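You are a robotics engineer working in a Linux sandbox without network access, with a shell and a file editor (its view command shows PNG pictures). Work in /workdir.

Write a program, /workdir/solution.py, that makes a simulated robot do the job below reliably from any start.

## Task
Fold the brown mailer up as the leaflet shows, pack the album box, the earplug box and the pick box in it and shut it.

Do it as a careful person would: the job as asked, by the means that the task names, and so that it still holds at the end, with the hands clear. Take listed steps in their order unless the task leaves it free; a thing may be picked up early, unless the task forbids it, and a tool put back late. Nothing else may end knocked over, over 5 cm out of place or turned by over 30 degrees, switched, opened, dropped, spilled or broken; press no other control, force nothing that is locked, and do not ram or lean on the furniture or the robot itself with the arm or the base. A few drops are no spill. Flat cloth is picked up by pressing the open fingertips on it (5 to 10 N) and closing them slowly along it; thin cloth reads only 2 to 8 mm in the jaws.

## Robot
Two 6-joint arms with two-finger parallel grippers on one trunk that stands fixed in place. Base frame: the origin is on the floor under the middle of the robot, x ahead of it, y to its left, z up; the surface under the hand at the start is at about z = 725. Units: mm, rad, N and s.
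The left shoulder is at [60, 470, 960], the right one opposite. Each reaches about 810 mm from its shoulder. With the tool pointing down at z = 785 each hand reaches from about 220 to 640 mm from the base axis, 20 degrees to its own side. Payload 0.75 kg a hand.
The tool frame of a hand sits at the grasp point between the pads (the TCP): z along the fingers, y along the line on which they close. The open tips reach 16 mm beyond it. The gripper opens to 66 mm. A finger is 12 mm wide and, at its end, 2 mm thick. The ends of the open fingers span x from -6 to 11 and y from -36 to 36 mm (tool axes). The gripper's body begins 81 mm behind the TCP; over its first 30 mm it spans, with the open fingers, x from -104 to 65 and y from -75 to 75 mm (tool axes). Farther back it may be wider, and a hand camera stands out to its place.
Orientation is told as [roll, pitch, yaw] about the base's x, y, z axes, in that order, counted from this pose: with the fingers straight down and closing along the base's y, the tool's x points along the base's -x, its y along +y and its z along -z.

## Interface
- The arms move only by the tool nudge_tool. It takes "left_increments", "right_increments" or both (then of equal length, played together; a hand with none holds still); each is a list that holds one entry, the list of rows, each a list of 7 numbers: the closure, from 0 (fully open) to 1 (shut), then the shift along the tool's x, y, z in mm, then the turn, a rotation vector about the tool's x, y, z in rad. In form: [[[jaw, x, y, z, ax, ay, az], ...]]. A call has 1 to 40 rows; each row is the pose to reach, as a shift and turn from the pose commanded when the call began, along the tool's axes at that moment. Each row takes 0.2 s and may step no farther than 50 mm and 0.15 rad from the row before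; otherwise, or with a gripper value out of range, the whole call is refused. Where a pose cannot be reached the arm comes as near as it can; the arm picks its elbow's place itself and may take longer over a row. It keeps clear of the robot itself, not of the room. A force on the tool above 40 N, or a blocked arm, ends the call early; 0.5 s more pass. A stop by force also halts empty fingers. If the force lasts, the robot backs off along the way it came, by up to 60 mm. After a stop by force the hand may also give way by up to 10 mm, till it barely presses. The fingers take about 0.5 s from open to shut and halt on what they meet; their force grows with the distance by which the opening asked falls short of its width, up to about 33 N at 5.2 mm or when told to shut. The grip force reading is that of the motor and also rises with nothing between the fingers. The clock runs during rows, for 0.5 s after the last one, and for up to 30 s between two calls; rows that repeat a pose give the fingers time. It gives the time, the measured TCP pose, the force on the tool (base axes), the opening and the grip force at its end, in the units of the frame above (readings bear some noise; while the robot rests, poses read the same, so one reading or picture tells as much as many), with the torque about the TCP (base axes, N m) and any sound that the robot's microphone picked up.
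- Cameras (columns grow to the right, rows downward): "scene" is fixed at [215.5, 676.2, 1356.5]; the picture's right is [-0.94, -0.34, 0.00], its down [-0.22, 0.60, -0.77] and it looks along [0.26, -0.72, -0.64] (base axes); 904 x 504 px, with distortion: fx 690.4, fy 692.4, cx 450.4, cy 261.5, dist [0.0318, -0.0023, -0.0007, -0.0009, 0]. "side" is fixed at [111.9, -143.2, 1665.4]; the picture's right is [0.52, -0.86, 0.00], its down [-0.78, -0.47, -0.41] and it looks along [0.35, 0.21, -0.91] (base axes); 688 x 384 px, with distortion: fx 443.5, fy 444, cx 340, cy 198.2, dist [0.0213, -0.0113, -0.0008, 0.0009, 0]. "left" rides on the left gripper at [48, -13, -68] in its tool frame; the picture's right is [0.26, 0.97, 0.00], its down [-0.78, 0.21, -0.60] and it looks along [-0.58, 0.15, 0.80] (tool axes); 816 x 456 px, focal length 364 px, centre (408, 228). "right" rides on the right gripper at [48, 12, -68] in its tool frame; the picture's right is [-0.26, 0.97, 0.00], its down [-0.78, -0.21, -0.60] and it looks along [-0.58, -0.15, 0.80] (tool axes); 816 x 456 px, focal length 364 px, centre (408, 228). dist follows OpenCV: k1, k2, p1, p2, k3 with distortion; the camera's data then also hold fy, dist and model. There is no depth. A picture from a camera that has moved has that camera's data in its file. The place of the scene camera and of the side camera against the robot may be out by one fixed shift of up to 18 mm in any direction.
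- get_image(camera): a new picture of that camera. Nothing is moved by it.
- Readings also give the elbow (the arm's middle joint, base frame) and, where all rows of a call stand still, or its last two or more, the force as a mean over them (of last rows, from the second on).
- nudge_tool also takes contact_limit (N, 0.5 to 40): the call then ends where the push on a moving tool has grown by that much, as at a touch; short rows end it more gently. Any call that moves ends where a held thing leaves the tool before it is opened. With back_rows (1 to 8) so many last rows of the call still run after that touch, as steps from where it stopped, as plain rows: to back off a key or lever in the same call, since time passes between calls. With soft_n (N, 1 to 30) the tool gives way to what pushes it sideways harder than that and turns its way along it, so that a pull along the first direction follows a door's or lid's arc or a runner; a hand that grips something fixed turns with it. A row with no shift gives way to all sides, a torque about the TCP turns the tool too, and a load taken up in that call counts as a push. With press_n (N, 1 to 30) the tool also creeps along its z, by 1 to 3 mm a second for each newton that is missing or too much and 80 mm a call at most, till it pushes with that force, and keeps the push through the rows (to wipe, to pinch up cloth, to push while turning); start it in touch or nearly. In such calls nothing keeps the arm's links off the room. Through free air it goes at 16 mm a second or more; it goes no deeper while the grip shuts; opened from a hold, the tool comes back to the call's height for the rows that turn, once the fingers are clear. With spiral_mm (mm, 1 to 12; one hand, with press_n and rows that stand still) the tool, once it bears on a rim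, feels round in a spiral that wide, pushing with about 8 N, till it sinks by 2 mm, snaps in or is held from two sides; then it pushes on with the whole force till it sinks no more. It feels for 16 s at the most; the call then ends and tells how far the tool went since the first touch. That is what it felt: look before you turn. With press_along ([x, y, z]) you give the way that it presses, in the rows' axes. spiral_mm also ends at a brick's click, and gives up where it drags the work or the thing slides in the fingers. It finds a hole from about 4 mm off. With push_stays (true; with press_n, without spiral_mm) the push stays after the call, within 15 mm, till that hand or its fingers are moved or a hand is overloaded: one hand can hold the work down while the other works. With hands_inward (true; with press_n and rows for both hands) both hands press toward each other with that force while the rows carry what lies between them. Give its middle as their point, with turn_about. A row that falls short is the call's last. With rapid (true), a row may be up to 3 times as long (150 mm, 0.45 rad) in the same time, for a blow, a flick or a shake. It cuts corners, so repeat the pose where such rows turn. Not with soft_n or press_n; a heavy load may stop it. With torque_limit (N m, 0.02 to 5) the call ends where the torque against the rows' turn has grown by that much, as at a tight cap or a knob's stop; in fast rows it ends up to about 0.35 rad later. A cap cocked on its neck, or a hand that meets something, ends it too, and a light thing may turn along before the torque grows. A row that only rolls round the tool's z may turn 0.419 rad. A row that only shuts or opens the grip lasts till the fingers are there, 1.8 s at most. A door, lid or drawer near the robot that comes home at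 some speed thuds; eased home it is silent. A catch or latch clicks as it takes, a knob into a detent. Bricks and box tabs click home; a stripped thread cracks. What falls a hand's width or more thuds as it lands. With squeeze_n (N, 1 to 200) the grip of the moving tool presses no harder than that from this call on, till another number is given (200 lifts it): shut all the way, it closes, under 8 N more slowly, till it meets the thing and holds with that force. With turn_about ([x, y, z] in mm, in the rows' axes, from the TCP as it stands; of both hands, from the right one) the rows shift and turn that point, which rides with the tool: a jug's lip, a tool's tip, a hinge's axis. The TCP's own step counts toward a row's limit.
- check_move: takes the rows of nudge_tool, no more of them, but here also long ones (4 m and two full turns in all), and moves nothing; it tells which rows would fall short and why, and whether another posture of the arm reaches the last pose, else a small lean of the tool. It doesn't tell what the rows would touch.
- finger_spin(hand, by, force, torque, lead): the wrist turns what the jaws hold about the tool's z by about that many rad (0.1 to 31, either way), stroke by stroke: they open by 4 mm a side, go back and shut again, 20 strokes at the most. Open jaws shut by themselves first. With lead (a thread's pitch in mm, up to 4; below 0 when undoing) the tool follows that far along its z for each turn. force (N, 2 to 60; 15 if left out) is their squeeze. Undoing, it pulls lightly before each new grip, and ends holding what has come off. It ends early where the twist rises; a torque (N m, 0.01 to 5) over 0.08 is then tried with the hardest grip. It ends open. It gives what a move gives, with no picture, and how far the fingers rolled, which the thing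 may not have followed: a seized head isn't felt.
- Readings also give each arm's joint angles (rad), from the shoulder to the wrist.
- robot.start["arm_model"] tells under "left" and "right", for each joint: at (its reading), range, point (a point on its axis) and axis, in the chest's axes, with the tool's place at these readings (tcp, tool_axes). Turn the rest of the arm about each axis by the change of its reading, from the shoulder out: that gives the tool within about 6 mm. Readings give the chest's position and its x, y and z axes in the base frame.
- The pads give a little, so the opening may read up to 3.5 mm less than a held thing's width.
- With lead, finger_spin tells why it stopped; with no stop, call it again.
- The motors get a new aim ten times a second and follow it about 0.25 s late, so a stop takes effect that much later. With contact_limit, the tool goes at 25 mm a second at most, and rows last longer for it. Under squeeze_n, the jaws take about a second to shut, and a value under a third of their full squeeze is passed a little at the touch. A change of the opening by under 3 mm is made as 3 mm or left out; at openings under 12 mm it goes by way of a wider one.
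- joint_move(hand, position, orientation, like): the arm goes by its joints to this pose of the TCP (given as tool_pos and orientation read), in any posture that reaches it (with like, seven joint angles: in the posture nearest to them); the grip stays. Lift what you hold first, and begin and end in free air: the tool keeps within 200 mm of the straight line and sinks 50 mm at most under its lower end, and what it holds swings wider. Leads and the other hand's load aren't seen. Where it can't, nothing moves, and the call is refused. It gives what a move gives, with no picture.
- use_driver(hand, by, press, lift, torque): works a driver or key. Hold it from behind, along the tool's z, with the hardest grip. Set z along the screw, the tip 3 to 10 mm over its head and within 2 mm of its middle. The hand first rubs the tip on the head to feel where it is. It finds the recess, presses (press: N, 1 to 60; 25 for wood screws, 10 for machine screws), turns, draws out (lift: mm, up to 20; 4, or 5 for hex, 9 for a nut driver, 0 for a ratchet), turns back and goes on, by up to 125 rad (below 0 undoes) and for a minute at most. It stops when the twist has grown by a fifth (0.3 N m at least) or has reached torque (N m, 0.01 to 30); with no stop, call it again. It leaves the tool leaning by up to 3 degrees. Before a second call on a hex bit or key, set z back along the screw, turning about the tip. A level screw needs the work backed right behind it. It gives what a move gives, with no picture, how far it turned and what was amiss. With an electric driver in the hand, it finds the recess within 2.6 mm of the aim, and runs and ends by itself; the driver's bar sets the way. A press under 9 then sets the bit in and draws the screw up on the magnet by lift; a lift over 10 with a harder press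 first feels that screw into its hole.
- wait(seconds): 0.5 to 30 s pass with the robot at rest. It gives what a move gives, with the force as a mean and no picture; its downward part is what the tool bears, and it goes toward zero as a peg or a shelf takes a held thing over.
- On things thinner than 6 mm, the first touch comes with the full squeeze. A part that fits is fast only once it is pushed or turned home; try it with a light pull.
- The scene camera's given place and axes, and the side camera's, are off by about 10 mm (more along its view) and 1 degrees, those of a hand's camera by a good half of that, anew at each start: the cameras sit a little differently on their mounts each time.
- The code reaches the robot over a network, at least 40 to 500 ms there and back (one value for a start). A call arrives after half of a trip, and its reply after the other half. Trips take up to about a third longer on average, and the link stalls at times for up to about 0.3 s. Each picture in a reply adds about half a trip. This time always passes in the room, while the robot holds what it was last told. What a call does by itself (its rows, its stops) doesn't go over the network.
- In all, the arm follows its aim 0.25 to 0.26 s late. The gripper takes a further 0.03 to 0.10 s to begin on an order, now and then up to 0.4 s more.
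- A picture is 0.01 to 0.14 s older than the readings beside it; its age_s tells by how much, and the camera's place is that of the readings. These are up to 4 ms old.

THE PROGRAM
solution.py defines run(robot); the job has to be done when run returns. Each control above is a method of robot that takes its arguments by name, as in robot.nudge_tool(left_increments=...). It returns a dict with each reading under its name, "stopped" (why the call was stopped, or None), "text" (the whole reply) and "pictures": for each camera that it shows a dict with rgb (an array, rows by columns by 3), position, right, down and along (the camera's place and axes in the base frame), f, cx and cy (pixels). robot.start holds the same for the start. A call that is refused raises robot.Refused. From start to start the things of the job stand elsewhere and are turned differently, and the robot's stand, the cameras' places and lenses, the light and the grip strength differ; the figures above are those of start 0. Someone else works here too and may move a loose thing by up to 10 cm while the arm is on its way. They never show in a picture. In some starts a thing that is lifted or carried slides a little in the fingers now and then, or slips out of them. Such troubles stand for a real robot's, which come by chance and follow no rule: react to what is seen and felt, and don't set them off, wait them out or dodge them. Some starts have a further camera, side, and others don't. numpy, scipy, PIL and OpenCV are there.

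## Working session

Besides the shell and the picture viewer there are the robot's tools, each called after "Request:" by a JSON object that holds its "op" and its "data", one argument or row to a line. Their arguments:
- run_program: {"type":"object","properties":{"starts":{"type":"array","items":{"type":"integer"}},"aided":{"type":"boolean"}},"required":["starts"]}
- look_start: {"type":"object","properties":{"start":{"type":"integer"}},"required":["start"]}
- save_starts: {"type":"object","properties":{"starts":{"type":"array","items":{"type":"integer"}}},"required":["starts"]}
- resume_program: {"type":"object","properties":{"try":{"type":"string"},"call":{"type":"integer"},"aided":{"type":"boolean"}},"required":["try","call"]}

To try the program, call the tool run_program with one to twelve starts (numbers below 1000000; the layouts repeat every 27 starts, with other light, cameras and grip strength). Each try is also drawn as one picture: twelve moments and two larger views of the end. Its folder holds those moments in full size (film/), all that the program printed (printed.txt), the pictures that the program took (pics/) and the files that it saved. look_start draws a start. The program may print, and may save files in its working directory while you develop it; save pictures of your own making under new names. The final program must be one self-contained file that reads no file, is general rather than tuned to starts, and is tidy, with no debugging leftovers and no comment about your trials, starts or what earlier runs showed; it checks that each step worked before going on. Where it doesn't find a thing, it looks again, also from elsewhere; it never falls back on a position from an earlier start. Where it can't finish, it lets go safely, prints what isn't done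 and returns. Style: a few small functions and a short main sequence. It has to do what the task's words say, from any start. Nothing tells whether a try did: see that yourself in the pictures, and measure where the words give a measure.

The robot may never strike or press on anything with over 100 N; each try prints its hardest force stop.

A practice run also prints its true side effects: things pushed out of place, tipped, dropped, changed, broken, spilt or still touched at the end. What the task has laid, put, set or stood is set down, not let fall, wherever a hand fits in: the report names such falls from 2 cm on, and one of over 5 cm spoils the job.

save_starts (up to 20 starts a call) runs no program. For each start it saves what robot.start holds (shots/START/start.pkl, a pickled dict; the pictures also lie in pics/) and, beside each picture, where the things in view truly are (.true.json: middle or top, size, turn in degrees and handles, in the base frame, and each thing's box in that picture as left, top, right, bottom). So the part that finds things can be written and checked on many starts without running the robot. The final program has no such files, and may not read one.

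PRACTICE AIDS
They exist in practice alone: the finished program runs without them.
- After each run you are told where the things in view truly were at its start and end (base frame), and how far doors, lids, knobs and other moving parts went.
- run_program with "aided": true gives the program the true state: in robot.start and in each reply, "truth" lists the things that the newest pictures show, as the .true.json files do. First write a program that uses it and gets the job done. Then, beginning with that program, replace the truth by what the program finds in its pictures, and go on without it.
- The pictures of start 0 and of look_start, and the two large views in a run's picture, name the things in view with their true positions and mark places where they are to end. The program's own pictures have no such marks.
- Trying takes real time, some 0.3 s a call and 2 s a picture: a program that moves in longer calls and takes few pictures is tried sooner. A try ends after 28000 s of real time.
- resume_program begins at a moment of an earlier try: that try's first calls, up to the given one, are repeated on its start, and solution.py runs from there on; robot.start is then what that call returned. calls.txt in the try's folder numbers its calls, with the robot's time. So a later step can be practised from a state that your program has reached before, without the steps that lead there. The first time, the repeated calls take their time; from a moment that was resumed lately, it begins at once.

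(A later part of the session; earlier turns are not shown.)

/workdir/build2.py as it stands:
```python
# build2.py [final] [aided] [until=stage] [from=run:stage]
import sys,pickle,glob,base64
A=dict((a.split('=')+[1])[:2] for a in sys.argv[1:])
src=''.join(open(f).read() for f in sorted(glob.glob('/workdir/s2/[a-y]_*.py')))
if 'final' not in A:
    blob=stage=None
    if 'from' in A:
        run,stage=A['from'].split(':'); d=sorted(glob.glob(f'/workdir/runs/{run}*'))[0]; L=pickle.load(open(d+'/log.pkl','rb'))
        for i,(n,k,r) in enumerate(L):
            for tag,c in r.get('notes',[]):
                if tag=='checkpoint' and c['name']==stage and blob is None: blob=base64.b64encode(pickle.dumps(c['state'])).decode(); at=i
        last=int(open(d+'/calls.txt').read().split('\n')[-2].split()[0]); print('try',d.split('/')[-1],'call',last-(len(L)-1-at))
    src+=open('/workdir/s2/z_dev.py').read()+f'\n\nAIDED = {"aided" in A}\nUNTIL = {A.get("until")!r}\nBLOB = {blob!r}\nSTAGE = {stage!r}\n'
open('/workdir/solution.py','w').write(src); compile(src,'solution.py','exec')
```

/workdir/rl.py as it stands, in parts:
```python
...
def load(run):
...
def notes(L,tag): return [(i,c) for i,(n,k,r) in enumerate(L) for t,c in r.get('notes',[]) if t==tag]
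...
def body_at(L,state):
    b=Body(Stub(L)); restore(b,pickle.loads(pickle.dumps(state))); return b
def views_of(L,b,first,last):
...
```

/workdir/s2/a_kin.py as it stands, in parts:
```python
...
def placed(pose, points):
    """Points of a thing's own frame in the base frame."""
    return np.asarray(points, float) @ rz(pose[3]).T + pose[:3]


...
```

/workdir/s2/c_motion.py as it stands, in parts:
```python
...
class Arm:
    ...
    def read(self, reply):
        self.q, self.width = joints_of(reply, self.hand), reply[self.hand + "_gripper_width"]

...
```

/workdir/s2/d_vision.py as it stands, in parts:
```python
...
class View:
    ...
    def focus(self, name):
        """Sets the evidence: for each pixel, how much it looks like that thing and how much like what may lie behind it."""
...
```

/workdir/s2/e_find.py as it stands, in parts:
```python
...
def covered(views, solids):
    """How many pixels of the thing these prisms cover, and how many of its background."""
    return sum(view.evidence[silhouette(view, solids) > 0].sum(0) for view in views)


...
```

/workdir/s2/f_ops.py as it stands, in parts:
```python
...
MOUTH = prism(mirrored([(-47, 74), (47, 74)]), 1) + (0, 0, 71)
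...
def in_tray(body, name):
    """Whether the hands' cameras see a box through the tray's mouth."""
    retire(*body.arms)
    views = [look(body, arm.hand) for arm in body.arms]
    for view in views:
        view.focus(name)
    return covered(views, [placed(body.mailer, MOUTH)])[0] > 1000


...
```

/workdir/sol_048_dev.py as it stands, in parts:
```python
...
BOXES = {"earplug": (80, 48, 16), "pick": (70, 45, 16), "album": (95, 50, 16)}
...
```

```bash
cd /workdir; cat s2/g_main.py s2/z_dev.py; cat rl.py cnt.py
```

```text
# ---------------------------------------------------------------- the job

SURVEY = [((-10, 125, 120), (-90, 0, 0)), ((-20, 130, 130), (-80, 25, 110)), ((-30, 110, 130), (-10, 0, 0)),
          ((0, 100, 130), (0, 25, 80)), ((50, 110, 130), (-120, 15, 20)), ((30, 160, 150), (-90, 12, -90))]


def find_blank(body):
    for place in OVERVIEWS:
        for arm in body.arms:
            body.jump(arm, overview(arm, place))
        body.mailer = spot(look_round(body, *body.arms), "mailer")
        if body.mailer is not None:
            body.mailer[3] = (body.mailer[3] + np.pi) % (2 * np.pi) - np.pi
            return
    raise Failed("the blank was not found")


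def calibrate_arms(body):
    """Each hand looks at the blank from several sides and touches it; tells whether all of that agrees."""
    sightings = []
    for arm in body.arms:
        park = arm.goal
        for number, (point, axes) in enumerate(SURVEY):
            arm.travel(over_mailer(arm, point, axes), 180)
            view = look(body, arm.hand)
            sightings.append((view, match_blank(view, body.mailer, (20, 10, 5, 3, 3) if number else (40, 30, 20, 10, 5, 3, 3))))
            misfit = calibrate(body, sightings)
        arm.travel(park)
    if misfit < 1.5:
        retire(*body.arms)
        press_back(body, 13)
        misfit = calibrate(body, sightings, body.arms)
        let_go(*body.arms)
    retire(*body.arms)
    share, pose, _ = fit_mailer(body, [look(body, arm.hand) for arm in body.arms], ())
    body.travel({arm: overview(arm) for arm in body.arms})
    return misfit < 1.5 and share > 0.85 and np.linalg.norm((pose - body.mailer) * [1, 1, 0, 100]) < 4


def survey(body):
    """Finds the blank, and calibrates the arms and the fixed cameras on its rim."""
    for _ in range(3):
        find_blank(body)
        if calibrate_arms(body):
            for name in list(body.cameras):
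                view = look(body, name)
                found = len(match_blank(view, body.mailer, (24, 16, 10, 5, 3, 3))[0])
                body.cameras[name] = view.c, view.R
                if found < 100:
                    del body.cameras[name]
            return
        for arm in body.arms:
            arm.errors = np.zeros(14)
    raise Failed("the cameras could not be calibrated")


def clear_room(body):
    """Sets aside the boxes that lie where the blank is to be folded."""
    find_boxes(body, BOXES)
    names = [name for name in BOXES if (work_area(body) & footprint(name, body.boxes[name])[0]).any()]
    cramped = {arm_for(body, name) for name in names if free_place(arm_for(body, name), name, hold_for(arm_for(body, name), name)) is None}
    for name in BOXES:
        if name in names or arm_for(body, name) in cramped:
            carry(body, name, way_aside)
            find_boxes(body, [name])


def stands(body, needs):
    return all(low <= body.angles.setdefault(crease, 0) <= high for crease, (low, high) in needs.items())


def require(body, needs):
    if not stands(body, needs):
        raise Failed(f"these creases did not stay folded: {list(needs)}")


def until(body, action, lookers, needs, tries=2):
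    """Does a step, again if need be, till the pictures show its creases at the needed angles."""
    for _ in range(tries):
        if not stands(body, needs):
            action()
            retire(*lookers)
            inspect(body, lookers, needs)
    require(body, needs)


def look_again(body, creases=()):
    retire(*body.arms)
    inspect(body, body.arms, creases)


def slide_to(body, goal, take_hold, within):
    for _ in range(4):
        if np.all(abs(body.mailer - goal) < within):
            return
        take_hold()
        drag(body, goal)
        let_go(*body.arms)
        look_again(body)
    raise Failed("the blank could not be slid into place")


def slide_to_fold(body):
    slide_to(body, FOLDING_SITE, lambda: press_side(*body.arms, force=8), (7, 15, 1, 0.05))


def lift_wall(body, wall, least):
    left, right = body.arms
    until(body, lambda: prise_ear(left, right, wall), body.arms, {(wall + " ear", 1): (12, 90)}, tries=5)
    until(body, lambda: raise_wall(left, right, wall), body.arms, {wall: (least, 100)})


def lift_back(body):
    look_again(body)
    if stands(body, {"back": (-5, 5), ("back ear", 1): (-5, 5)}):
        slide_to(body, first_site(body), lambda: press_back(body), (12, 25, 1, 0.1))
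    lift_wall(body, "back", 22)


def raise_lid(body):
    slide_to_fold(body)
    press_side(body.right)
    until(body, lambda: swing_lid(body.left), [body.left], {"back": (60, 110)})
    let_go(body.right)
    look_again(body)


def lift_front(body):
    lift_wall(body, "front", 42)


def stand_walls(body):
    left, right = body.arms
    slide_to_fold(body)
    press_side(right)
    until(body, lambda: overfold(left, "back"), [left], {"back": (79, 110)})
    until(body, lambda: overfold(left, "front"), [left], {"front": (80, 110)})
    let_go(right)
    look_again(body)


def fold_ears(body):
    for arm, holder in (body.arms, body.arms[::-1]):
        grip_front(holder)
        inspect(body, [arm])
        for wall in END:
            until(body, lambda: fold_ear(arm, wall), [arm], {(wall + " ear", arm.side): (45, 130)})
        leave_front(holder)
        look_again(body)


def roll_wall(arm, holder):
    body = arm.body
    if ("inner", arm.side) not in body.fast:
        grip_front(holder)
        inspect(body, [arm])
        until(body, lambda: raise_side(arm, holder), [arm], {("outer", arm.side): (25, 90)})
        until(body, lambda: stand_back(arm, 85), [arm], {"back": (81, 100)})
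        roll_side(arm)
        leave_front(holder)
        retire(holder)
        leave_side(arm)
        look_again(body)


def roll_right(body):
    roll_wall(body.right, body.left)


def bend_lid(body):
    left, right = body.arms
    grip_side(right)
    inspect(body, [left], ["lid"])
    until(body, lambda: open_lid(left), [left], {"lid": (-60, -12)})
    leave_side(right)
    look_again(body)


def roll_left(body):
    roll_wall(body.left, body.right)


def pack(body):
    for name in list(BOXES)[len(BOXES) - len(body.boxes):]:
        carry(body, name, way_in)
        if not in_tray(body, name):
            find_boxes(body, [name])
            raise Failed(f"the {name} box is not in the mailer")
        del body.boxes[name]
        inspect(body, body.arms)


def fold_left_wing(body):
    left, right = body.arms
    grip_side(right)
    inspect(body, [left], ["lid"])
    until(body, lambda: bend_wing(left), [left], {WING: (50, 110)})
    leave_side(right)
    look_again(body, ["lid", WING])


def lead_wings(body):
    """Gets both of the lid's wings inside of the side walls; the right hand keeps hold of its wing."""
    left, right = body.arms
    if body.angles["lid"] < 0:
        grip_side(left)
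        inspect(body, [right], ["lid"])
        pinch_flap(right, DRIVING_HOLD)
        fold_flap(right, DRIVING_HOLD, -12, 100)
        leave_side(left)
    else:
        pinch_flap(right, DRIVING_HOLD)
    retire(left)
    inspect(body, [left], [WING])
    until(body, lambda: lead_wings_in(right, left), [left], {"lid": (36, 60), **WINGS_IN})


def fold_tuck(body):
    left, right = body.arms
    pinch_flap(left, TUCK_HOLD)
    release_flap(right, (0, 50, 25), 48)
    back_lid(right)
    fold_flap(left, TUCK_HOLD, 43, 98)
    release_flap(left, (40, 40, 110))
    leave_lid(right)
    needs = {"lid": (15, 48), "tuck": (30, 100), **WINGS_IN}
    look_again(body, needs)
    require(body, needs)


def shut(body):
    if body.angles["lid"] < 56:
        lead_wings(body)
        fold_tuck(body)
        tuck_in(*body.arms)
        look_again(body, ["lid"])
    until(body, lambda: press_top(body.left, -22, 0, 8), body.arms, {"lid": (78, 110)})


def press_seams(body):
    for arm in body.arms:
        press_top(arm, 0, 79, 12)
    look_again(body, ["lid"])
    require(body, {"lid": (78, 110)})


STAGES = [survey, clear_room, lift_back, raise_lid, lift_front, stand_walls, fold_ears, roll_right, bend_lid, roll_left,
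          pack, fold_left_wing, shut, press_seams]


def attempt(body, stage):
    """Does a stage; after a mishap it gets both hands clear, looks at all that may have moved and begins the stage again."""
    for number in range(4):
        try:
            if number and body.mailer is not None and stage is not survey:
                look_again(body, [crease for crease in body.angles if crease not in body.fast])
            stage(body)
            return True
        except (Failed, body.robot.Refused, ValueError) as problem:
            print(f"{stage.__name__}: {problem}")
            let_off(body)
    return False


def run(robot):
    body = Body(robot)
    for number, stage in enumerate(STAGES):
        if not attempt(body, stage):
            print("Not done:", ", ".join(left.__name__ for left in STAGES[number:]))
            return
    print("The mailer is folded, packed and shut.")


# ================================================================ development only
import pickle, base64, sys, time


class Logged:
    def __init__(self, robot):
        self.r = robot; self.start = dict(robot.start); self.Refused = robot.Refused
        self.start.setdefault("pictures", {})
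        self.log = [("start", {}, self.slim(robot.start))]
        self.truth = {}
        self.see(robot.start)
    def see(self, r):
        for t in r.get("truth") or []:
            self.truth[key_of(t["name"])] = dict(t, call=len(self.log) - 1)
    def slim(self, r):
        o = {k: v for k, v in r.items() if k != "pictures"}
        o["pictures"] = {c: {a: b for a, b in p.items() if a != "rgb"} for c, p in (r.get("pictures") or {}).items()}
        return o
    def __getattr__(self, name):
        def call(**k):
            names, f = [], sys._getframe(1)
            while f and len(names) < 14: names.append(f.f_code.co_name); f = f.f_back
            where = "/".join(n for n in names[:names.index("run") if "run" in names else None][::-1] if n[0] != "<" and n not in ("send", "move", "until", "dev_stage"))
            try:
                r = getattr(self.r, name)(**k)
            except Exception as e:
                self.log.append((name, k, {"refused": str(e), "where": where})); raise
            self.log.append((name, k, dict(self.slim(r), where=where))); self.see(r)
            if r.get("stopped"): print(len(self.log) - 1, where, "STOP", r["stopped"][:70])
            return r
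        return call
    def note(self, tag, **k):
        self.log[-1][2].setdefault("notes", []).append((tag, pickle.loads(pickle.dumps(k))))


def key_of(name):
    n = name.replace("brown mailer ", "").replace("brown ", "").replace(" box", "").replace("wall top", "top").replace(" wall", "").replace(" flap", "").replace("lid wing", "wing")
    for hand, s in SIDE.items():
        if n.startswith(hand + " "): return n[len(hand) + 1:], s
    return n


def short(k):
    return k if isinstance(k, str) else "LR"[k[1] < 0] + k[0].replace("front ear", "fe").replace("back ear", "be")


def state_of(body):
    return dict({k: v for k, v in vars(body).items() if k not in ("robot", "arms", "left", "right")},
                arms={a.hand: {k: tuple(v) if k == "goal" else v for k, v in vars(a).items() if k != "body"} for a in body.arms})


def restore(body, state):
    vars(body).update({k: v for k, v in state.items() if k != "arms"})
    for a in body.arms:
        vars(a).update(state["arms"][a.hand]); a.goal = Step(*a.goal)


def true_mailer(robot):
    m = robot.truth["mailer"]
    return np.array([m["centre"][0], m["centre"][1], TABLE_Z, np.radians((m["yaw"] + 270) % 360 - 180)])


def noted(function, tag):
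    def wrapped(first, *a, **k):
        body = getattr(first, "body", first); before, call = pickle.loads(pickle.dumps(state_of(body))), len(body.robot.log)
        args = [[x.hand for x in v] if isinstance(v, (list, tuple)) and v and isinstance(v[0], Arm) else v for v in a]
        result = "raised"
        try:
            result = function(first, *a, **k)
            return result
        finally:
            body.robot.note(tag, before=before, after=state_of(body), hand=getattr(first, "hand", None), args=args, first=call, result=result, truth=body.robot.truth)
    return wrapped


def guided(function):
    def wrapped(body, lookers, creases=()):
        robot, first, prior = body.robot, len(body.robot.log), dict(body.angles)
        try:
            function(body, lookers, creases)
        except Failed as e:
            if not AIDED: raise
            print(first, e)
        if AIDED and "mailer" in robot.truth:
            body.mailer = true_mailer(robot) + body.offset
            body.angles = {**prior, **{k: t["now"] for k, t in robot.truth.items() if "now" in t and t["call"] >= first and (k in prior or k in creases or abs(t["now"]) > 3)}}
            missing = [k for k in creases if robot.truth.get(k, {}).get("call", -1) < first]
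            if missing: print(first, "no truth for", missing)
    return wrapped


inspect = guided(noted(inspect, "inspect"))
sight_box, slipped, find_boxes = noted(sight_box, "sight"), noted(slipped, "slipped"), noted(find_boxes, "find")
real_run = run


def dev_stage(stage):
    def wrapped(body):
        body.robot.note("checkpoint", name=stage.__name__, state=state_of(body))
        if stage.__name__ == UNTIL: raise KeyboardInterrupt
        stage(body)
        if stage.__name__ == "survey" and "mailer" in body.robot.truth:
            body.offset = (body.mailer - true_mailer(body.robot)) * [1, 1, 0, 1]
    wrapped.__name__, wrapped.__doc__ = stage.__name__, stage.__doc__
    return wrapped


def run(robot):
    global STAGES, Body
    robot, Plain = Logged(robot), Body
    np.set_printoptions(precision=1, suppress=True, linewidth=200)
    def Body(robot):
        body = Plain(robot)
        if BLOB: restore(body, pickle.loads(base64.b64decode(BLOB)))
        return body
    names = [s.__name__ for s in STAGES]
    STAGES = [dev_stage(s) for s in STAGES[names.index(STAGE) if BLOB else 0:]]
    try:
        real_run(robot)
    except KeyboardInterrupt:
        pass
    except Failed as e:
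        print("FAILED", len(robot.log) - 1, robot.log[-1][2].get("where"), e)
    except Exception:
        import traceback; print(traceback.format_exc().replace('^', '').replace('~', '')[-600:])
    finally:
        print("cpu", round(time.process_time()))
        pickle.dump(robot.log, open("log.pkl", "wb"))
# loads a dev run: log with picture files, views with the state at that time
import lib2
from lib2 import *
_z=open('/workdir/s2/z_dev.py').read(); exec(_z[:_z.index('def noted(')],globals())
def load(run):
    d=sorted(glob.glob(f'/workdir/runs/{run}*'))[0]; L=pickle.load(open(d+'/log.pkl','rb')); by={}
    for f in sorted(glob.glob(d+'/pics/*.png')): by.setdefault(f[:-4].split('_')[-1],[]).append(f)
    last={}
    for n,k,r in L:
        if 'left_tool_pos' in r: last=r
        r['reading']=last
    for n,k,r in L[::-1]:
        for c,p in r.get('pictures',{}).items():
            if by.get(c): p['file']=by[c].pop()
    return L
def notes(L,tag): return [(i,c) for i,(n,k,r) in enumerate(L) for t,c in r.get('notes',[]) if t==tag]
class Stub:
    def __init__(s,L): s.start=dict(L[0][2])
def body_at(L,state):
    b=Body(Stub(L)); restore(b,pickle.loads(pickle.dumps(state))); return b
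def views_of(L,b,first,last):
    V={}
    for n,k,r in L[first:last+1]:
        if n=='get_image':
            c=k['camera']; p=dict(r['pictures'][c]); p['rgb']=cv2.imread(p['file'])[:,:,::-1].copy()
            arm={'left':b.left,'right':b.right}.get(c)
            if arm: arm.read(r['reading'])
            v=View(p,arm,b.cameras.get(c)); v.rgb=p['rgb']; v.name=c; V.setdefault(c,v)
    return V
def draw(v,solids,colour=(0,0,255),im=None):
    im=v.rgb[:,:,::-1].copy() if im is None else im
    for s in solids:
        P=np.int32(v.project(s)*8); n=len(P)//2
        cv2.polylines(im,[P[:n],P[n:]] if n<5 and np.linalg.norm(s[0]-s[n])>5 else [P[:n]],True,colour,1,cv2.LINE_AA,3)
    return im
def evid(v): return np.uint8(np.dstack([v.evidence[...,1]*255,v.evidence[...,0]*200,v.evidence[...,0]*255]))
def grid(ims,cols,name,w=600):
    ims=[cv2.resize(i,(w,w*456//816),interpolation=cv2.INTER_AREA) for i in ims]; ims+=[ims[0]*0]*(-len(ims)%cols)
    cv2.imwrite('/workdir/pics/'+name+'.png',np.vstack([np.hstack(ims[i:i+cols]) for i in range(0,len(ims),cols)]))
def tpose(t,name):
    m=t[name]; return np.array([*m['centre'][:2],725,np.radians((m['yaw']+90*(name=='mailer')+180)%360-180)])
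# cnt.py RUN.. : how often each op ran, with disturbances
from rl import *
import collections
OPS='prise_ear raise_wall drag swing_lid overfold fold_ear raise_side stand_back roll_side seat open_lid pick_up lead_wings_in tuck_in recover'.split()
NOM=dict(prise_ear=2,raise_wall=2,drag=2,swing_lid=1,overfold=2,fold_ear=4,raise_side=2,stand_back=1,roll_side=2,seat=0,open_lid=1,pick_up=3,lead_wings_in=1,tuck_in=1,recover=0)
for d in [d for r in sys.argv[1:] for d in sorted(glob.glob('/workdir/runs/'+r+'*'))]:
    L=load(d.split('/')[-1]); C=collections.Counter(); prev=[]
    for n,k,r in L:
        w=r.get('where','').split('/')
        for o in OPS:
            if o in w and o not in prev: C[o]+=1
        prev=w
    s=[f"{c['args'][0]}:{c['result'] if isinstance(c['result'],str) else round(c['result'])}" for i,c in notes(L,'sight') if isinstance(c['result'],str) or c['result']>6]
    s+=[f"slip {c['args'][0]}:{c['result'] and (c['result'][0].round().tolist(),np.degrees(rotvec(c['result'][1]))[1].round())}" for i,c in notes(L,'slipped') if c['result'] is None or abs(c['result'][0]).max()>5 or abs(rotvec(c['result'][1])).max()>0.05]
    print(d.split('/')[-1],' '.join(f'{o}={C[o]}' for o in OPS if C[o]>NOM[o]),s)
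```

```bash
cd /workdir; cat lib2.py | head -20; cat > it.py <<'EOF'
from rl import *
for d in sorted(glob.glob('/workdir/runs/'+sys.argv[1]+'*')):
    L=load(d.split('/')[-1])
    for i,c in notes(L,'inspect'):
        w=L[i][2].get('where','')
        if not ('pack' in w or 'roll_left/look_again' in w): continue
        b=body_at(L,c['after']); V=views_of(L,b,c['first'],i)
        vs=[V[h] for h in ('left','right') if h in V]
        out=[]
        for name in BOXES:
            for v in vs: v.focus(name)
            out.append((name,[int(covered([v],[placed(b.mailer,MOUTH)])[0]) for v in vs]))
        print(d.split('/')[-1],i,w[:30],out)
EOF
python3 it.py 048
```

```text
import glob,pickle,json,os,sys
import numpy as np
np.set_printoptions(precision=2,suppress=True,linewidth=200)
def source(): return ''.join(open(f).read() for f in sorted(glob.glob('/workdir/s2/[a-y]_*.py')))
exec(compile(source().replace('STAGES = [','STAGES = lambda: ['),'lib','exec'),globals())
def shot(s):
    S=pickle.load(open(f'/workdir/shots/{s}/start.pkl','rb')); T={}
    for f in glob.glob(f'/workdir/shots/{s}/pics/*.true.json'):
        j=json.load(open(f)); j=j if isinstance(j,list) else j.get('things',j)
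        for t in j: T[t['name'].replace(' box','').replace('brown ','')]=t
    P={n:np.array([*T[n]['centre'][:2],725,np.radians(T[n]['yaw']+90*(n=='mailer'))]) for n in ('mailer','album','earplug','pick') if n in T}
    return S,P
def perr(a,b,sym=360):
    return None if a is None else np.r_[(a-b)[:2],(np.degrees(a[3]-b[3])+sym/2)%sym-sym/2]
048_start1 425 attempt/wrapped/pack/look_agai [('earplug', [3236, 3353]), ('pick', [1, 0]), ('album', [0, 0])]
048_start1 444 attempt/wrapped/pack/look_agai [('earplug', [153, 336]), ('pick', [3622, 3999]), ('album', [0, 0])]
048_start1 463 attempt/wrapped/pack/look_agai [('earplug', [155, 202]), ('pick', [683, 692]), ('album', [4849, 4802])]
048_start11 486 attempt/wrapped/pack/look_agai [('earplug', [3152, 3359]), ('pick', [2, 36]), ('album', [0, 0])]
048_start11 506 attempt/wrapped/pack/look_agai [('earplug', [119, 128]), ('pick', [3967, 3979]), ('album', [0, 0])]
048_start11 525 attempt/wrapped/pack/look_agai [('earplug', [119, 111]), ('pick', [591, 581]), ('album', [4727, 4551])]
048_start16 431 attempt/wrapped/pack/look_agai [('earplug', [3305, 3026]), ('pick', [4, 2]), ('album', [0, 0])]
048_start16 450 attempt/wrapped/pack/look_agai [('earplug', [129, 113]), ('pick', [3776, 3828]), ('album', [0, 0])]
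048_start16 469 attempt/wrapped/pack/look_agai [('earplug', [134, 110]), ('pick', [764, 646]), ('album', [4634, 4445])]
048_start21 418 attempt/wrapped/pack/look_agai [('earplug', [2766, 3159]), ('pick', [3, 17]), ('album', [0, 0])]
048_start21 437 attempt/wrapped/pack/look_agai [('earplug', [167, 183]), ('pick', [3861, 3888]), ('album', [0, 0])]
048_start21 456 attempt/wrapped/pack/look_agai [('earplug', [181, 191]), ('pick', [716, 614]), ('album', [4581, 4465])]
048_start4 451 attempt/wrapped/pack/look_agai [('earplug', [3414, 3183]), ('pick', [1, 1]), ('album', [0, 0])]
048_start4 470 attempt/wrapped/pack/look_agai [('earplug', [51, 31]), ('pick', [4172, 3522]), ('album', [0, 0])]
048_start4 489 attempt/wrapped/pack/look_agai [('earplug', [38, 47]), ('pick', [708, 483]), ('album', [4836, 4780])]
048_start7 425 attempt/wrapped/pack/look_agai [('earplug', [3346, 3093]), ('pick', [0, 1]), ('album', [0, 0])]
048_start7 444 attempt/wrapped/pack/look_agai [('earplug', [37, 42]), ('pick', [3916, 3804]), ('album', [0, 0])]
048_start7 463 attempt/wrapped/pack/look_agai [('earplug', [35, 63]), ('pick', [739, 599]), ('album', [4892, 4422])]
048_start9 517 attempt/wrapped/pack/look_agai [('earplug', [3048, 2902]), ('pick', [1, 2]), ('album', [0, 0])]
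048_start9 536 attempt/wrapped/pack/look_agai [('earplug', [118, 30]), ('pick', [3788, 3740]), ('album', [0, 0])]
048_start9 555 attempt/wrapped/pack/look_agai [('earplug', [131, 33]), ('pick', [660, 435]), ('album', [4583, 4544])]
```

```bash
cd /workdir; sed -i 's/MOUTH)\])\[0\] > 1000/MOUTH)])[0] > 2500/' s2/f_ops.py; grep -n "MOUTH" s2/f_ops.py
python3 - <<'EOF'
s=open('/workdir/cnt.py').read()
s=s.replace("tuck_in recover'","tuck_in let_off'").replace("recover=0","let_off=0")
s=s.replace("""f"slip {c['args'][0]}:{c['result'] and (""","""f"slip {c['args'][0]}:{'raised' if isinstance(c['result'],str) else (""").replace("if c['result'] is None or abs","if isinstance(c['result'],str) or abs")
open('/workdir/cnt.py','w').write(s)
EOF
cat an3.py; python3 build2.py
```

```text
493:MOUTH = prism(mirrored([(-47, 74), (47, 74)]), 1) + (0, 0, 71)
691:    return covered(views, [placed(body.mailer, MOUTH)])[0] > 2500
# an3.py run : vision errors against truth
from rl import *
def show(run,tags=('find','sight','slipped','inspect')):
    L=load(run); print('==',run)
    for i,(n,k,r) in enumerate(L):
        for tag,c in r.get('notes',[]):
            if tag not in tags: continue
            a,t=c['after'],c['truth']; off=a.get('offset',np.zeros(4))*[1,1,0,0]
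            if tag=='find': print(i,'find',np.round(a['table']),{n:perr(p-off,tpose(t,n),180).round(1).tolist() for n,p in a['boxes'].items() if n in t})
            if tag=='sight': n=c['args'][0]; print(i,'sight',n,c['result'] if isinstance(c['result'],str) else round(c['result'],1),perr(a['boxes'][n]-off,tpose(t,n),180))
            if tag=='slipped':
                n=c['args'][0]; R=c['result']; print(i,'slipped',n,R if not isinstance(R,tuple) else (R[0].round(1).tolist(),np.degrees(rotvec(R[1]))[1].round(1)),'true',t[n]['centre'],t[n]['tilt'],'w',r['reading'][c['hand']+'_gripper_width'])
            if tag=='inspect':
                o=f"{i} {L[c['first']-1][2].get('where','').split('/')[2:3]} {''.join(h[0] for h in c['args'][0])} {'RAISED ' if c['result']=='raised' else ''}"
                if 'mailer' in t: o+=f"M{t['mailer']['centre'][0]:.0f},{t['mailer']['centre'][1]:.0f},{t['mailer']['yaw']+90:.0f} e{perr(a['mailer']-a.get('offset',0),tpose(t,'mailer')).round(1).tolist()} "
                for key in PANELS:
                    tr=t.get(key,{}); tr=tr.get('now') if tr.get('call',-1)>=c['first'] else None; e=a['angles'].get(key)
                    if key not in a['fast'] and (e is not None or tr and abs(tr)>4): o+=f"{short(key)}={'?' if tr is None else round(tr)}/{'-' if e is None else round(e)} "
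                print(o)
if __name__=='__main__':
    for run in sys.argv[1:]: show(run)
```

Request:
{"op": "run_program", "data": {
  "starts": [0,2,3,5,6,8,10,12,13,14],
  "aided": true
}}

```text
start 0: the program ran to its end; ended at 1346 s after 586 calls; force stops 0; side effects: none; picture: runs/049_start0/film.png
truly, at the start (base frame, mm): brown mailer middle [312.0, 42.0, 726.0], turned -83.0 degrees; album box middle [481.0, 295.0, 733.0], turned -93.0 degrees; brown mailer inside top [316.0, 42.0, 728.0], turned -83.0 degrees; earplug box middle [467.0, -282.0, 733.0], turned -159.0 degrees; pick box middle [587.0, 217.0, 733.0], turned -177.0 degrees; brown mailer left back ear middle [382.0, 152.0, 726.0], turned to 0.0 degrees (shut 90.0, open 0.0); brown mailer right outer wall middle [327.0, -77.0, 726.0], turned to -0.0 degrees (shut 90.0, open 0.0); brown mailer right wall top middle [332.0, -115.0, 726.0], turned to -0.0 degrees (shut 90.0, open 0.0); brown mailer left wall top middle [293.0, 198.0, 726.0], turned to -0.0 degrees (shut 90.0, open 0.0); brown mailer right inner wall middle [336.0, -153.0, 726.0], turned to -0.0 degrees (shut 90.0, open 0.0); brown mailer left outer wall middle [298.0, 160.0, 726.0], turned to -0.0 degrees (shut 90.0, open 0.0); brown mailer left inner wall middle [288.0, 236.0, 726.0], turned to -0.0 degrees (shut 90.0, open 0.0); brown mailer left lid wing middle [465.0, 159.0, 726.0], turned to 0.0 degrees (shut 90.0, open 0.0); brown mailer right front ear middle [242.0, -69.0, 726.0], turned to -0.0 degrees (shut 90.0, open 0.0); brown mailer right back ear middle [407.0, -49.0, 726.0], turned to 0.0 degrees (shut 90.0, open 0.0); brown mailer back wall middle [396.0, 52.0, 726.0], turned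 to -0.0 degrees (shut 90.0, open 0.0)
truly, at the end (base frame, mm): brown mailer right wall top middle [361.0, -88.0, 798.0], turned to 90.2 degrees (shut 90.0, open 0.0); brown mailer left wall top middle [369.0, 72.0, 798.0], turned to 90.0 degrees (shut 90.0, open 0.0); brown mailer right outer wall middle [361.0, -91.0, 762.0], turned to 89.6 degrees (shut 90.0, open 0.0); brown mailer right lid wing middle [365.0, -81.0, 770.0], turned to 88.2 degrees (shut 90.0, open 0.0); brown mailer left outer wall middle [369.0, 75.0, 762.0], turned to 89.6 degrees (shut 90.0, open 0.0); brown mailer left lid wing middle [371.0, 65.0, 770.0], turned to 88.2 degrees (shut 90.0, open 0.0); brown mailer right inner wall middle [362.0, -85.0, 763.0], turned to 90.1 degrees (shut 90.0, open 0.0); brown mailer left inner wall middle [369.0, 69.0, 763.0], turned to 90.4 degrees (shut 90.0, open 0.0); brown mailer lid middle [366.0, -8.0, 796.0], turned to 91.5 degrees (shut 90.0, open 0.0); brown mailer tuck flap middle [319.0, -6.0, 762.0], turned to 88.2 degrees (shut 90.0, open 0.0); brown mailer front wall middle [316.0, -6.0, 762.0], turned to 90.0 degrees (shut 90.0, open 0.0); brown mailer back wall middle [414.0, -10.0, 762.0], turned to 90.4 degrees (shut 90.0, open 0.0); mailer leaflet middle [742.0, -65.0, 858.0], turned -89.0 degrees
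truly, parts that move: brown mailer left back ear turns from 90 (shut) to 0 (open) degrees: 0 at the start, -49 to 140.9 on the way, 89.4 at the end; brown mailer right outer wall turns from 90 (shut) to 0 (open) degrees: -0 at the start, -0.1 to 90.3 on the way, 89.6 at the end; brown mailer right wall top turns from 90 (shut) to 0 (open) degrees: -0 at the start, -0 to 97.7 on the way, 90.2 at the end; brown mailer left wall top turns from 90 (shut) to 0 (open) degrees: -0 at the start, -0 to 98 on the way, 90 at the end; brown mailer right inner wall turns from 90 (shut) to 0 (open) degrees: -0 at the start, -0.1 to 109.8 on the way, 90.1 at the end; brown mailer left outer wall turns from 90 (shut) to 0 (open) degrees: -0 at the start, -0.1 to 90.3 on the way, 89.6 at the end; brown mailer left inner wall turns from 90 (shut) to 0 (open) degrees: -0 at the start, -0 to 109.3 on the way, 90.4 at the end; brown mailer left lid wing turns from 90 (shut) to 0 (open) degrees: 0 at the start, -6.6 to 120.1 on the way, 88.2 at the end
The mailer is folded, packed and shut.
cpu 93

start 2: the program ran to its end; ended at 1253 s after 571 calls; force stops 0; side effects: none; picture: runs/049_start2/film.png
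truly, at the start (base frame, mm): brown mailer middle [293.0, 12.0, 726.0], turned -74.0 degrees; album box middle [250.0, 302.0, 733.0], turned 164.0 degrees; brown mailer inside top [297.0, 13.0, 728.0], turned -74.0 degrees; earplug box middle [442.0, -245.0, 733.0], turned 31.0 degrees; pick box middle [465.0, 276.0, 733.0], turned -103.0 degrees; brown mailer right outer wall middle [327.0, -102.0, 726.0], turned to -0.0 degrees (shut 90.0, open 0.0); brown mailer right back ear middle [401.0, -62.0, 726.0], turned to 0.0 degrees (shut 90.0, open 0.0); brown mailer right wall top middle [338.0, -140.0, 726.0], turned to -0.0 degrees (shut 90.0, open 0.0); brown mailer right inner wall middle [348.0, -176.0, 726.0], turned to -0.0 degrees (shut 90.0, open 0.0); brown mailer right front ear middle [242.0, -109.0, 726.0], turned to -0.0 degrees (shut 90.0, open 0.0); brown mailer back wall middle [374.0, 36.0, 726.0], turned to -0.0 degrees (shut 90.0, open 0.0); brown mailer right lid wing middle [480.0, -35.0, 726.0], turned to 0.0 degrees (shut 90.0, open 0.0); brown mailer front wall middle [212.0, -12.0, 726.0], turned to 0.0 degrees (shut 90.0, open 0.0); brown mailer lid middle [453.0, 59.0, 726.0], turned to -0.0 degrees (shut 90.0, open 0.0); brown mailer left back ear middle [344.0, 133.0, 726.0], turned to 0.0 degrees (shut 90.0, open 0.0); brown mailer left outer wall middle [259.0, 126.0, 726.0], turned to -0.0 degrees (shut 90.0, open 0.0)
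truly, at the end (base frame, mm): brown mailer left wall top middle [378.0, 77.0, 798.0], turned to 90.1 degrees (shut 90.0, open 0.0); brown mailer right wall top middle [377.0, -84.0, 798.0], turned to 89.3 degrees (shut 90.0, open 0.0); brown mailer left outer wall middle [378.0, 80.0, 762.0], turned to 89.6 degrees (shut 90.0, open 0.0); brown mailer left lid wing middle [381.0, 69.0, 770.0], turned to 88.2 degrees (shut 90.0, open 0.0); brown mailer right outer wall middle [377.0, -87.0, 762.0], turned to 89.6 degrees (shut 90.0, open 0.0); brown mailer left inner wall middle [378.0, 73.0, 763.0], turned to 90.2 degrees (shut 90.0, open 0.0); brown mailer right lid wing middle [380.0, -76.0, 770.0], turned to 88.2 degrees (shut 90.0, open 0.0); brown mailer right inner wall middle [377.0, -80.0, 763.0], turned to 91.0 degrees (shut 90.0, open 0.0); brown mailer lid middle [379.0, -3.0, 796.0], turned to 91.5 degrees (shut 90.0, open 0.0); brown mailer tuck flap middle [331.0, -3.0, 763.0], turned to 88.2 degrees (shut 90.0, open 0.0); brown mailer front wall middle [328.0, -3.0, 762.0], turned to 90.1 degrees (shut 90.0, open 0.0); brown mailer back wall middle [426.0, -4.0, 762.0], turned to 90.2 degrees (shut 90.0, open 0.0); mailer leaflet middle [696.0, -10.0, 858.0], turned -92.0 degrees
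truly, parts that move: brown mailer right outer wall turns from 90 (shut) to 0 (open) degrees: -0 at the start, -0.1 to 90.3 on the way, 89.6 at the end; brown mailer right back ear turns from 90 (shut) to 0 (open) degrees: 0 at the start, -47.1 to 140.2 on the way, 89.4 at the end; brown mailer right wall top turns from 90 (shut) to 0 (open) degrees: -0 at the start, -0 to 91.8 on the way, 89.3 at the end; brown mailer right inner wall turns from 90 (shut) to 0 (open) degrees: -0 at the start, -0 to 109.5 on the way, 91 at the end; brown mailer right front ear turns from 90 (shut) to 0 (open) degrees: -0 at the start, -57.6 to 154.8 on the way, 89.4 at the end; brown mailer back wall turns from 90 (shut) to 0 (open) degrees: -0 at the start, -0 to 154.2 on the way, 90.2 at the end; brown mailer right lid wing turns from 90 (shut) to 0 (open) degrees: 0 at the start, 0 to 99.8 on the way, 88.2 at the end; brown mailer front wall turns from 90 (shut) to 0 (open) degrees: 0 at the start, 0 to 157.5 on the way, 90.1 at the end
The mailer is folded, packed and shut.
cpu 82

start 3: the program ran to its end; ended at 1310 s after 587 calls; force stops 0; side effects: none; picture: runs/049_start3/film.png
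truly, at the start (base frame, mm): brown mailer middle [326.0, 16.0, 726.0], turned -99.0 degrees; album box middle [671.0, 254.0, 733.0], turned -18.0 degrees; brown mailer inside top [329.0, 16.0, 728.0], turned -99.0 degrees; earplug box middle [404.0, -344.0, 733.0], turned -138.0 degrees; pick box middle [592.0, 175.0, 733.0], turned -176.0 degrees; brown mailer left outer wall middle [344.0, 134.0, 726.0], turned to -0.0 degrees (shut 90.0, open 0.0); brown mailer left wall top middle [350.0, 172.0, 726.0], turned to -0.0 degrees (shut 90.0, open 0.0); brown mailer left inner wall middle [356.0, 210.0, 726.0], turned to -0.0 degrees (shut 90.0, open 0.0); brown mailer left front ear middle [260.0, 129.0, 726.0], turned to -0.0 degrees (shut 90.0, open 0.0); brown mailer left back ear middle [423.0, 103.0, 726.0], turned to 0.0 degrees (shut 90.0, open 0.0); brown mailer front wall middle [242.0, 29.0, 726.0], turned to -0.0 degrees (shut 90.0, open 0.0); brown mailer right wall top middle [301.0, -140.0, 726.0], turned to -0.0 degrees (shut 90.0, open 0.0); brown mailer right outer wall middle [307.0, -101.0, 726.0], turned to -0.0 degrees (shut 90.0, open 0.0); brown mailer right inner wall middle [295.0, -177.0, 726.0], turned to -0.0 degrees (shut 90.0, open 0.0); brown mailer back wall middle [409.0, 3.0, 726.0], turned to -0.0 degrees (shut 90.0, open 0.0); brown mailer right back ear middle [392.0, -97.0, 726.0], turned to 0.0 degrees (shut 90.0, open 0.0)
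truly, at the end (base frame, mm): brown mailer right wall top middle [368.0, -84.0, 798.0], turned to 90.0 degrees (shut 90.0, open 0.0); brown mailer left wall top middle [368.0, 76.0, 798.0], turned to 90.0 degrees (shut 90.0, open 0.0); brown mailer right outer wall middle [368.0, -87.0, 762.0], turned to 89.6 degrees (shut 90.0, open 0.0); brown mailer left outer wall middle [368.0, 80.0, 762.0], turned to 89.6 degrees (shut 90.0, open 0.0); brown mailer right lid wing middle [371.0, -76.0, 770.0], turned to 88.3 degrees (shut 90.0, open 0.0); brown mailer left lid wing middle [371.0, 69.0, 770.0], turned to 88.2 degrees (shut 90.0, open 0.0); brown mailer right inner wall middle [368.0, -81.0, 763.0], turned to 90.3 degrees (shut 90.0, open 0.0); brown mailer left inner wall middle [368.0, 73.0, 763.0], turned to 90.4 degrees (shut 90.0, open 0.0); brown mailer lid middle [369.0, -4.0, 796.0], turned to 91.5 degrees (shut 90.0, open 0.0); brown mailer tuck flap middle [322.0, -4.0, 762.0], turned to 88.2 degrees (shut 90.0, open 0.0); brown mailer front wall middle [319.0, -4.0, 762.0], turned to 89.7 degrees (shut 90.0, open 0.0); brown mailer back wall middle [416.0, -4.0, 762.0], turned to 90.6 degrees (shut 90.0, open 0.0)
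truly, parts that move: brown mailer left outer wall turns from 90 (shut) to 0 (open) degrees: -0 at the start, -1.5 to 90.3 on the way, 89.6 at the end; brown mailer left wall top turns from 90 (shut) to 0 (open) degrees: -0 at the start, -0 to 98 on the way, 90 at the end; brown mailer left inner wall turns from 90 (shut) to 0 (open) degrees: -0 at the start, -0 to 109.9 on the way, 90.4 at the end; brown mailer left front ear turns from 90 (shut) to 0 (open) degrees: -0 at the start, -62.3 to 153.5 on the way, 89.4 at the end; brown mailer left back ear turns from 90 (shut) to 0 (open) degrees: 0 at the start, -52.8 to 142.3 on the way, 89.4 at the end; brown mailer front wall turns from 90 (shut) to 0 (open) degrees: -0 at the start, -0 to 159 on the way, 89.7 at the end; brown mailer right wall top turns from 90 (shut) to 0 (open) degrees: -0 at the start, -0 to 94.6 on the way, 90 at the end; brown mailer right outer wall turns from 90 (shut) to 0 (open) degrees: -0 at the start, -0.1 to 90.3 on the way, 89.6 at the end
The mailer is folded, packed and shut.
cpu 89

start 5: the program ran to its end; ended at 1239 s after 553 calls; force stops 0; side effects: none; picture: runs/049_start5/film.png
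truly, at the start (base frame, mm): brown mailer middle [234.0, -48.0, 726.0], turned -102.0 degrees; album box middle [438.0, 131.0, 733.0], turned -124.0 degrees; brown mailer inside top [238.0, -49.0, 728.0], turned -102.0 degrees; earplug box middle [520.0, -291.0, 733.0], turned 40.0 degrees; pick box middle [547.0, 210.0, 733.0], turned 19.0 degrees; brown mailer right back ear middle [294.0, -165.0, 726.0], turned to 0.0 degrees (shut 90.0, open 0.0); brown mailer back wall middle [317.0, -66.0, 726.0], turned to -0.0 degrees (shut 90.0, open 0.0); brown mailer right lid wing middle [377.0, -178.0, 726.0], turned to 0.0 degrees (shut 90.0, open 0.0); brown mailer lid middle [398.0, -83.0, 726.0], turned to -0.0 degrees (shut 90.0, open 0.0); brown mailer right outer wall middle [210.0, -165.0, 726.0], turned to -0.0 degrees (shut 90.0, open 0.0); brown mailer tuck flap middle [475.0, -99.0, 726.0], turned to -0.0 degrees (shut 90.0, open 0.0); brown mailer right wall top middle [202.0, -203.0, 726.0], turned to -0.0 degrees (shut 90.0, open 0.0); brown mailer left back ear middle [336.0, 34.0, 726.0], turned to 0.0 degrees (shut 90.0, open 0.0); brown mailer left lid wing middle [417.0, 14.0, 726.0], turned to 0.0 degrees (shut 90.0, open 0.0); brown mailer right inner wall middle [194.0, -240.0, 726.0], turned to -0.0 degrees (shut 90.0, open 0.0); brown mailer left wall top middle [266.0, 106.0, 726.0], turned to -0.0 degrees (shut 90.0, open 0.0)
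truly, at the end (base frame, mm): brown mailer right wall top middle [372.0, -80.0, 798.0], turned to 90.1 degrees (shut 90.0, open 0.0); brown mailer left wall top middle [375.0, 80.0, 797.0], turned to 90.5 degrees (shut 90.0, open 0.0); brown mailer right outer wall middle [372.0, -84.0, 762.0], turned to 89.6 degrees (shut 90.0, open 0.0); brown mailer right lid wing middle [375.0, -73.0, 770.0], turned to 88.2 degrees (shut 90.0, open 0.0); brown mailer left outer wall middle [375.0, 83.0, 762.0], turned to 89.6 degrees (shut 90.0, open 0.0); brown mailer left lid wing middle [378.0, 73.0, 770.0], turned to 88.2 degrees (shut 90.0, open 0.0); brown mailer right inner wall middle [372.0, -77.0, 763.0], turned to 90.2 degrees (shut 90.0, open 0.0); brown mailer left inner wall middle [375.0, 77.0, 763.0], turned to 89.8 degrees (shut 90.0, open 0.0); brown mailer lid middle [374.0, 0.0, 796.0], turned to 91.5 degrees (shut 90.0, open 0.0); brown mailer tuck flap middle [327.0, 1.0, 762.0], turned to 88.2 degrees (shut 90.0, open 0.0); brown mailer front wall middle [324.0, 1.0, 762.0], turned to 89.7 degrees (shut 90.0, open 0.0); brown mailer back wall middle [422.0, -1.0, 762.0], turned to 90.6 degrees (shut 90.0, open 0.0); mailer leaflet middle [694.0, -100.0, 858.0], turned -90.0 degrees
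truly, parts that move: brown mailer right back ear turns from 90 (shut) to 0 (open) degrees: 0 at the start, -47.5 to 141.9 on the way, 89.4 at the end; brown mailer back wall turns from 90 (shut) to 0 (open) degrees: -0 at the start, -0 to 154.4 on the way, 90.6 at the end; brown mailer right lid wing turns from 90 (shut) to 0 (open) degrees: 0 at the start, -1.3 to 99.1 on the way, 88.2 at the end; brown mailer lid turns from 90 (shut) to 0 (open) degrees: -0 at the start, -51.1 to 91.5 on the way, 91.5 at the end; brown mailer right outer wall turns from 90 (shut) to 0 (open) degrees: -0 at the start, -0.1 to 90.3 on the way, 89.6 at the end; brown mailer tuck flap turns from 90 (shut) to 0 (open) degrees: -0 at the start, -0.5 to 124.5 on the way, 88.2 at the end; brown mailer right wall top turns from 90 (shut) to 0 (open) degrees: -0 at the start, -0 to 95.4 on the way, 90.1 at the end; brown mailer left back ear turns from 90 (shut) to 0 (open) degrees: 0 at the start, -47.7 to 145.9 on the way, 89.4 at the end
The mailer is folded, packed and shut.
cpu 90

start 6: the program ran to its end; ended at 678 s after 280 calls; force stops 0; side effects: none; picture: runs/049_start6/film.png
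truly, at the start (base frame, mm): brown mailer middle [258.0, 11.0, 726.0], turned -104.0 degrees; album box middle [429.0, 307.0, 733.0], turned 13.0 degrees; brown mailer inside top [262.0, 10.0, 728.0], turned -104.0 degrees; earplug box middle [367.0, -262.0, 733.0], turned -153.0 degrees; pick box middle [529.0, 148.0, 733.0], turned 62.0 degrees; brown mailer right back ear middle [313.0, -108.0, 726.0], turned to 0.0 degrees (shut 90.0, open 0.0); brown mailer right lid wing middle [395.0, -125.0, 726.0], turned to 0.0 degrees (shut 90.0, open 0.0); brown mailer back wall middle [340.0, -10.0, 726.0], turned to -0.0 degrees (shut 90.0, open 0.0); brown mailer right outer wall middle [228.0, -104.0, 726.0], turned to -0.0 degrees (shut 90.0, open 0.0); brown mailer right wall top middle [219.0, -142.0, 726.0], turned to -0.0 degrees (shut 90.0, open 0.0); brown mailer lid middle [420.0, -30.0, 726.0], turned to -0.0 degrees (shut 90.0, open 0.0); brown mailer right inner wall middle [209.0, -178.0, 726.0], turned to -0.0 degrees (shut 90.0, open 0.0); brown mailer tuck flap middle [497.0, -50.0, 726.0], turned to -0.0 degrees (shut 90.0, open 0.0); brown mailer left inner wall middle [306.0, 201.0, 726.0], turned to -0.0 degrees (shut 90.0, open 0.0); brown mailer left wall top middle [297.0, 164.0, 726.0], turned to -0.0 degrees (shut 90.0, open 0.0); brown mailer right front ear middle [152.0, -66.0, 726.0], turned to -0.0 degrees (shut 90.0, open 0.0)
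truly, at the end (base frame, mm): brown mailer middle [293.0, 5.0, 726.0], turned -69.0 degrees; album box middle [495.0, 301.0, 733.0], turned -1.0 degrees; brown mailer inside top [297.0, 7.0, 728.0], turned -69.0 degrees; earplug box middle [510.0, -299.0, 733.0], turned 1.0 degrees; pick box middle [607.0, 330.0, 733.0], turned 0.0 degrees; brown mailer left inner wall middle [222.0, 188.0, 728.0], turned to 0.9 degrees (shut 90.0, open 0.0); brown mailer right inner wall middle [365.0, -177.0, 727.0], turned to -0.5 degrees (shut 90.0, open 0.0); brown mailer right wall top middle [351.0, -142.0, 727.0], turned to 0.6 degrees (shut 90.0, open 0.0); brown mailer left wall top middle [236.0, 152.0, 727.0], turned to 0.8 degrees (shut 90.0, open 0.0); brown mailer left lid wing middle [359.0, 136.0, 826.0], turned to 1.3 degrees (shut 90.0, open 0.0); brown mailer right lid wing middle [431.0, -46.0, 826.0], turned to 0.1 degrees (shut 90.0, open 0.0); brown mailer right front ear middle [266.0, -114.0, 754.0], turned to 1.2 degrees (shut 90.0, open 0.0); brown mailer right outer wall middle [337.0, -105.0, 727.0], turned to 0.0 degrees (shut 90.0, open 0.0); brown mailer left back ear middle [316.0, 121.0, 759.0], turned to 23.3 degrees (shut 90.0, open 0.0); brown mailer left outer wall middle [250.0, 116.0, 727.0], turned to 0.0 degrees (shut 90.0, open 0.0); brown mailer right back ear middle [396.0, -64.0, 753.0], turned to -1.0 degrees (shut 90.0, open 0.0)
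truly, parts that move: brown mailer right back ear turns from 90 (shut) to 0 (open) degrees: 0 at the start, -1.1 to 0.1 on the way, -1 at the end; brown mailer right lid wing turns from 90 (shut) to 0 (open) degrees: 0 at the start, 0 to 0.1 on the way, 0.1 at the end; brown mailer back wall turns from 90 (shut) to 0 (open) degrees: -0 at the start, -0 to 110.6 on the way, 52.6 at the end; brown mailer right outer wall turns from 90 (shut) to 0 (open) degrees: -0 at the start, -0.1 to 2.3 on the way, 0 at the end; brown mailer right wall top turns from 90 (shut) to 0 (open) degrees: -0 at the start, -0 to 3 on the way, 0.6 at the end; brown mailer lid turns from 90 (shut) to 0 (open) degrees: -0 at the start, -0.8 to 36.3 on the way, 15.3 at the end; brown mailer right inner wall turns from 90 (shut) to 0 (open) degrees: -0 at the start, -0.8 to -0 on the way, -0.5 at the end; brown mailer tuck flap turns from 90 (shut) to 0 (open) degrees: -0 at the start, -0 to 1 on the way, 0.8 at the end
stand_walls: left hand out of reach, approached as far as the arm can
stand_walls: left hand out of reach, approached as far as the arm can
stand_walls: left hand out of reach, approached as far as the arm can
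stand_walls: left hand out of reach, approached as far as the arm can
Not done: stand_walls, fold_ears, roll_right, bend_lid, roll_left, pack, fold_left_wing, shut, press_seams
cpu 51

start 8: the program ran to its end; ended at 1387 s after 591 calls; force stops 1, the hardest at 40 N; side effects: none; picture: runs/049_start8/film.png
truly, at the start (base frame, mm): brown mailer middle [309.0, -12.0, 726.0], turned -75.0 degrees; album box middle [432.0, 266.0, 733.0], turned 36.0 degrees; brown mailer inside top [313.0, -11.0, 728.0], turned -75.0 degrees; earplug box middle [506.0, -230.0, 733.0], turned -75.0 degrees; pick box middle [622.0, 274.0, 733.0], turned 20.0 degrees; brown mailer right wall top middle [350.0, -165.0, 726.0], turned to -0.0 degrees (shut 90.0, open 0.0); brown mailer right outer wall middle [340.0, -127.0, 726.0], turned to -0.0 degrees (shut 90.0, open 0.0); brown mailer right inner wall middle [360.0, -201.0, 726.0], turned to -0.0 degrees (shut 90.0, open 0.0); brown mailer right back ear middle [415.0, -89.0, 726.0], turned to 0.0 degrees (shut 90.0, open 0.0); brown mailer right front ear middle [255.0, -132.0, 726.0], turned to -0.0 degrees (shut 90.0, open 0.0); brown mailer right lid wing middle [495.0, -64.0, 726.0], turned to 0.0 degrees (shut 90.0, open 0.0); brown mailer back wall middle [391.0, 10.0, 726.0], turned to -0.0 degrees (shut 90.0, open 0.0); brown mailer lid middle [471.0, 31.0, 726.0], turned to -0.0 degrees (shut 90.0, open 0.0); brown mailer front wall middle [228.0, -34.0, 726.0], turned to 0.0 degrees (shut 90.0, open 0.0); brown mailer tuck flap middle [547.0, 51.0, 726.0], turned to -0.0 degrees (shut 90.0, open 0.0); brown mailer left back ear middle [363.0, 107.0, 726.0], turned to 0.0 degrees (shut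 90.0, open 0.0)
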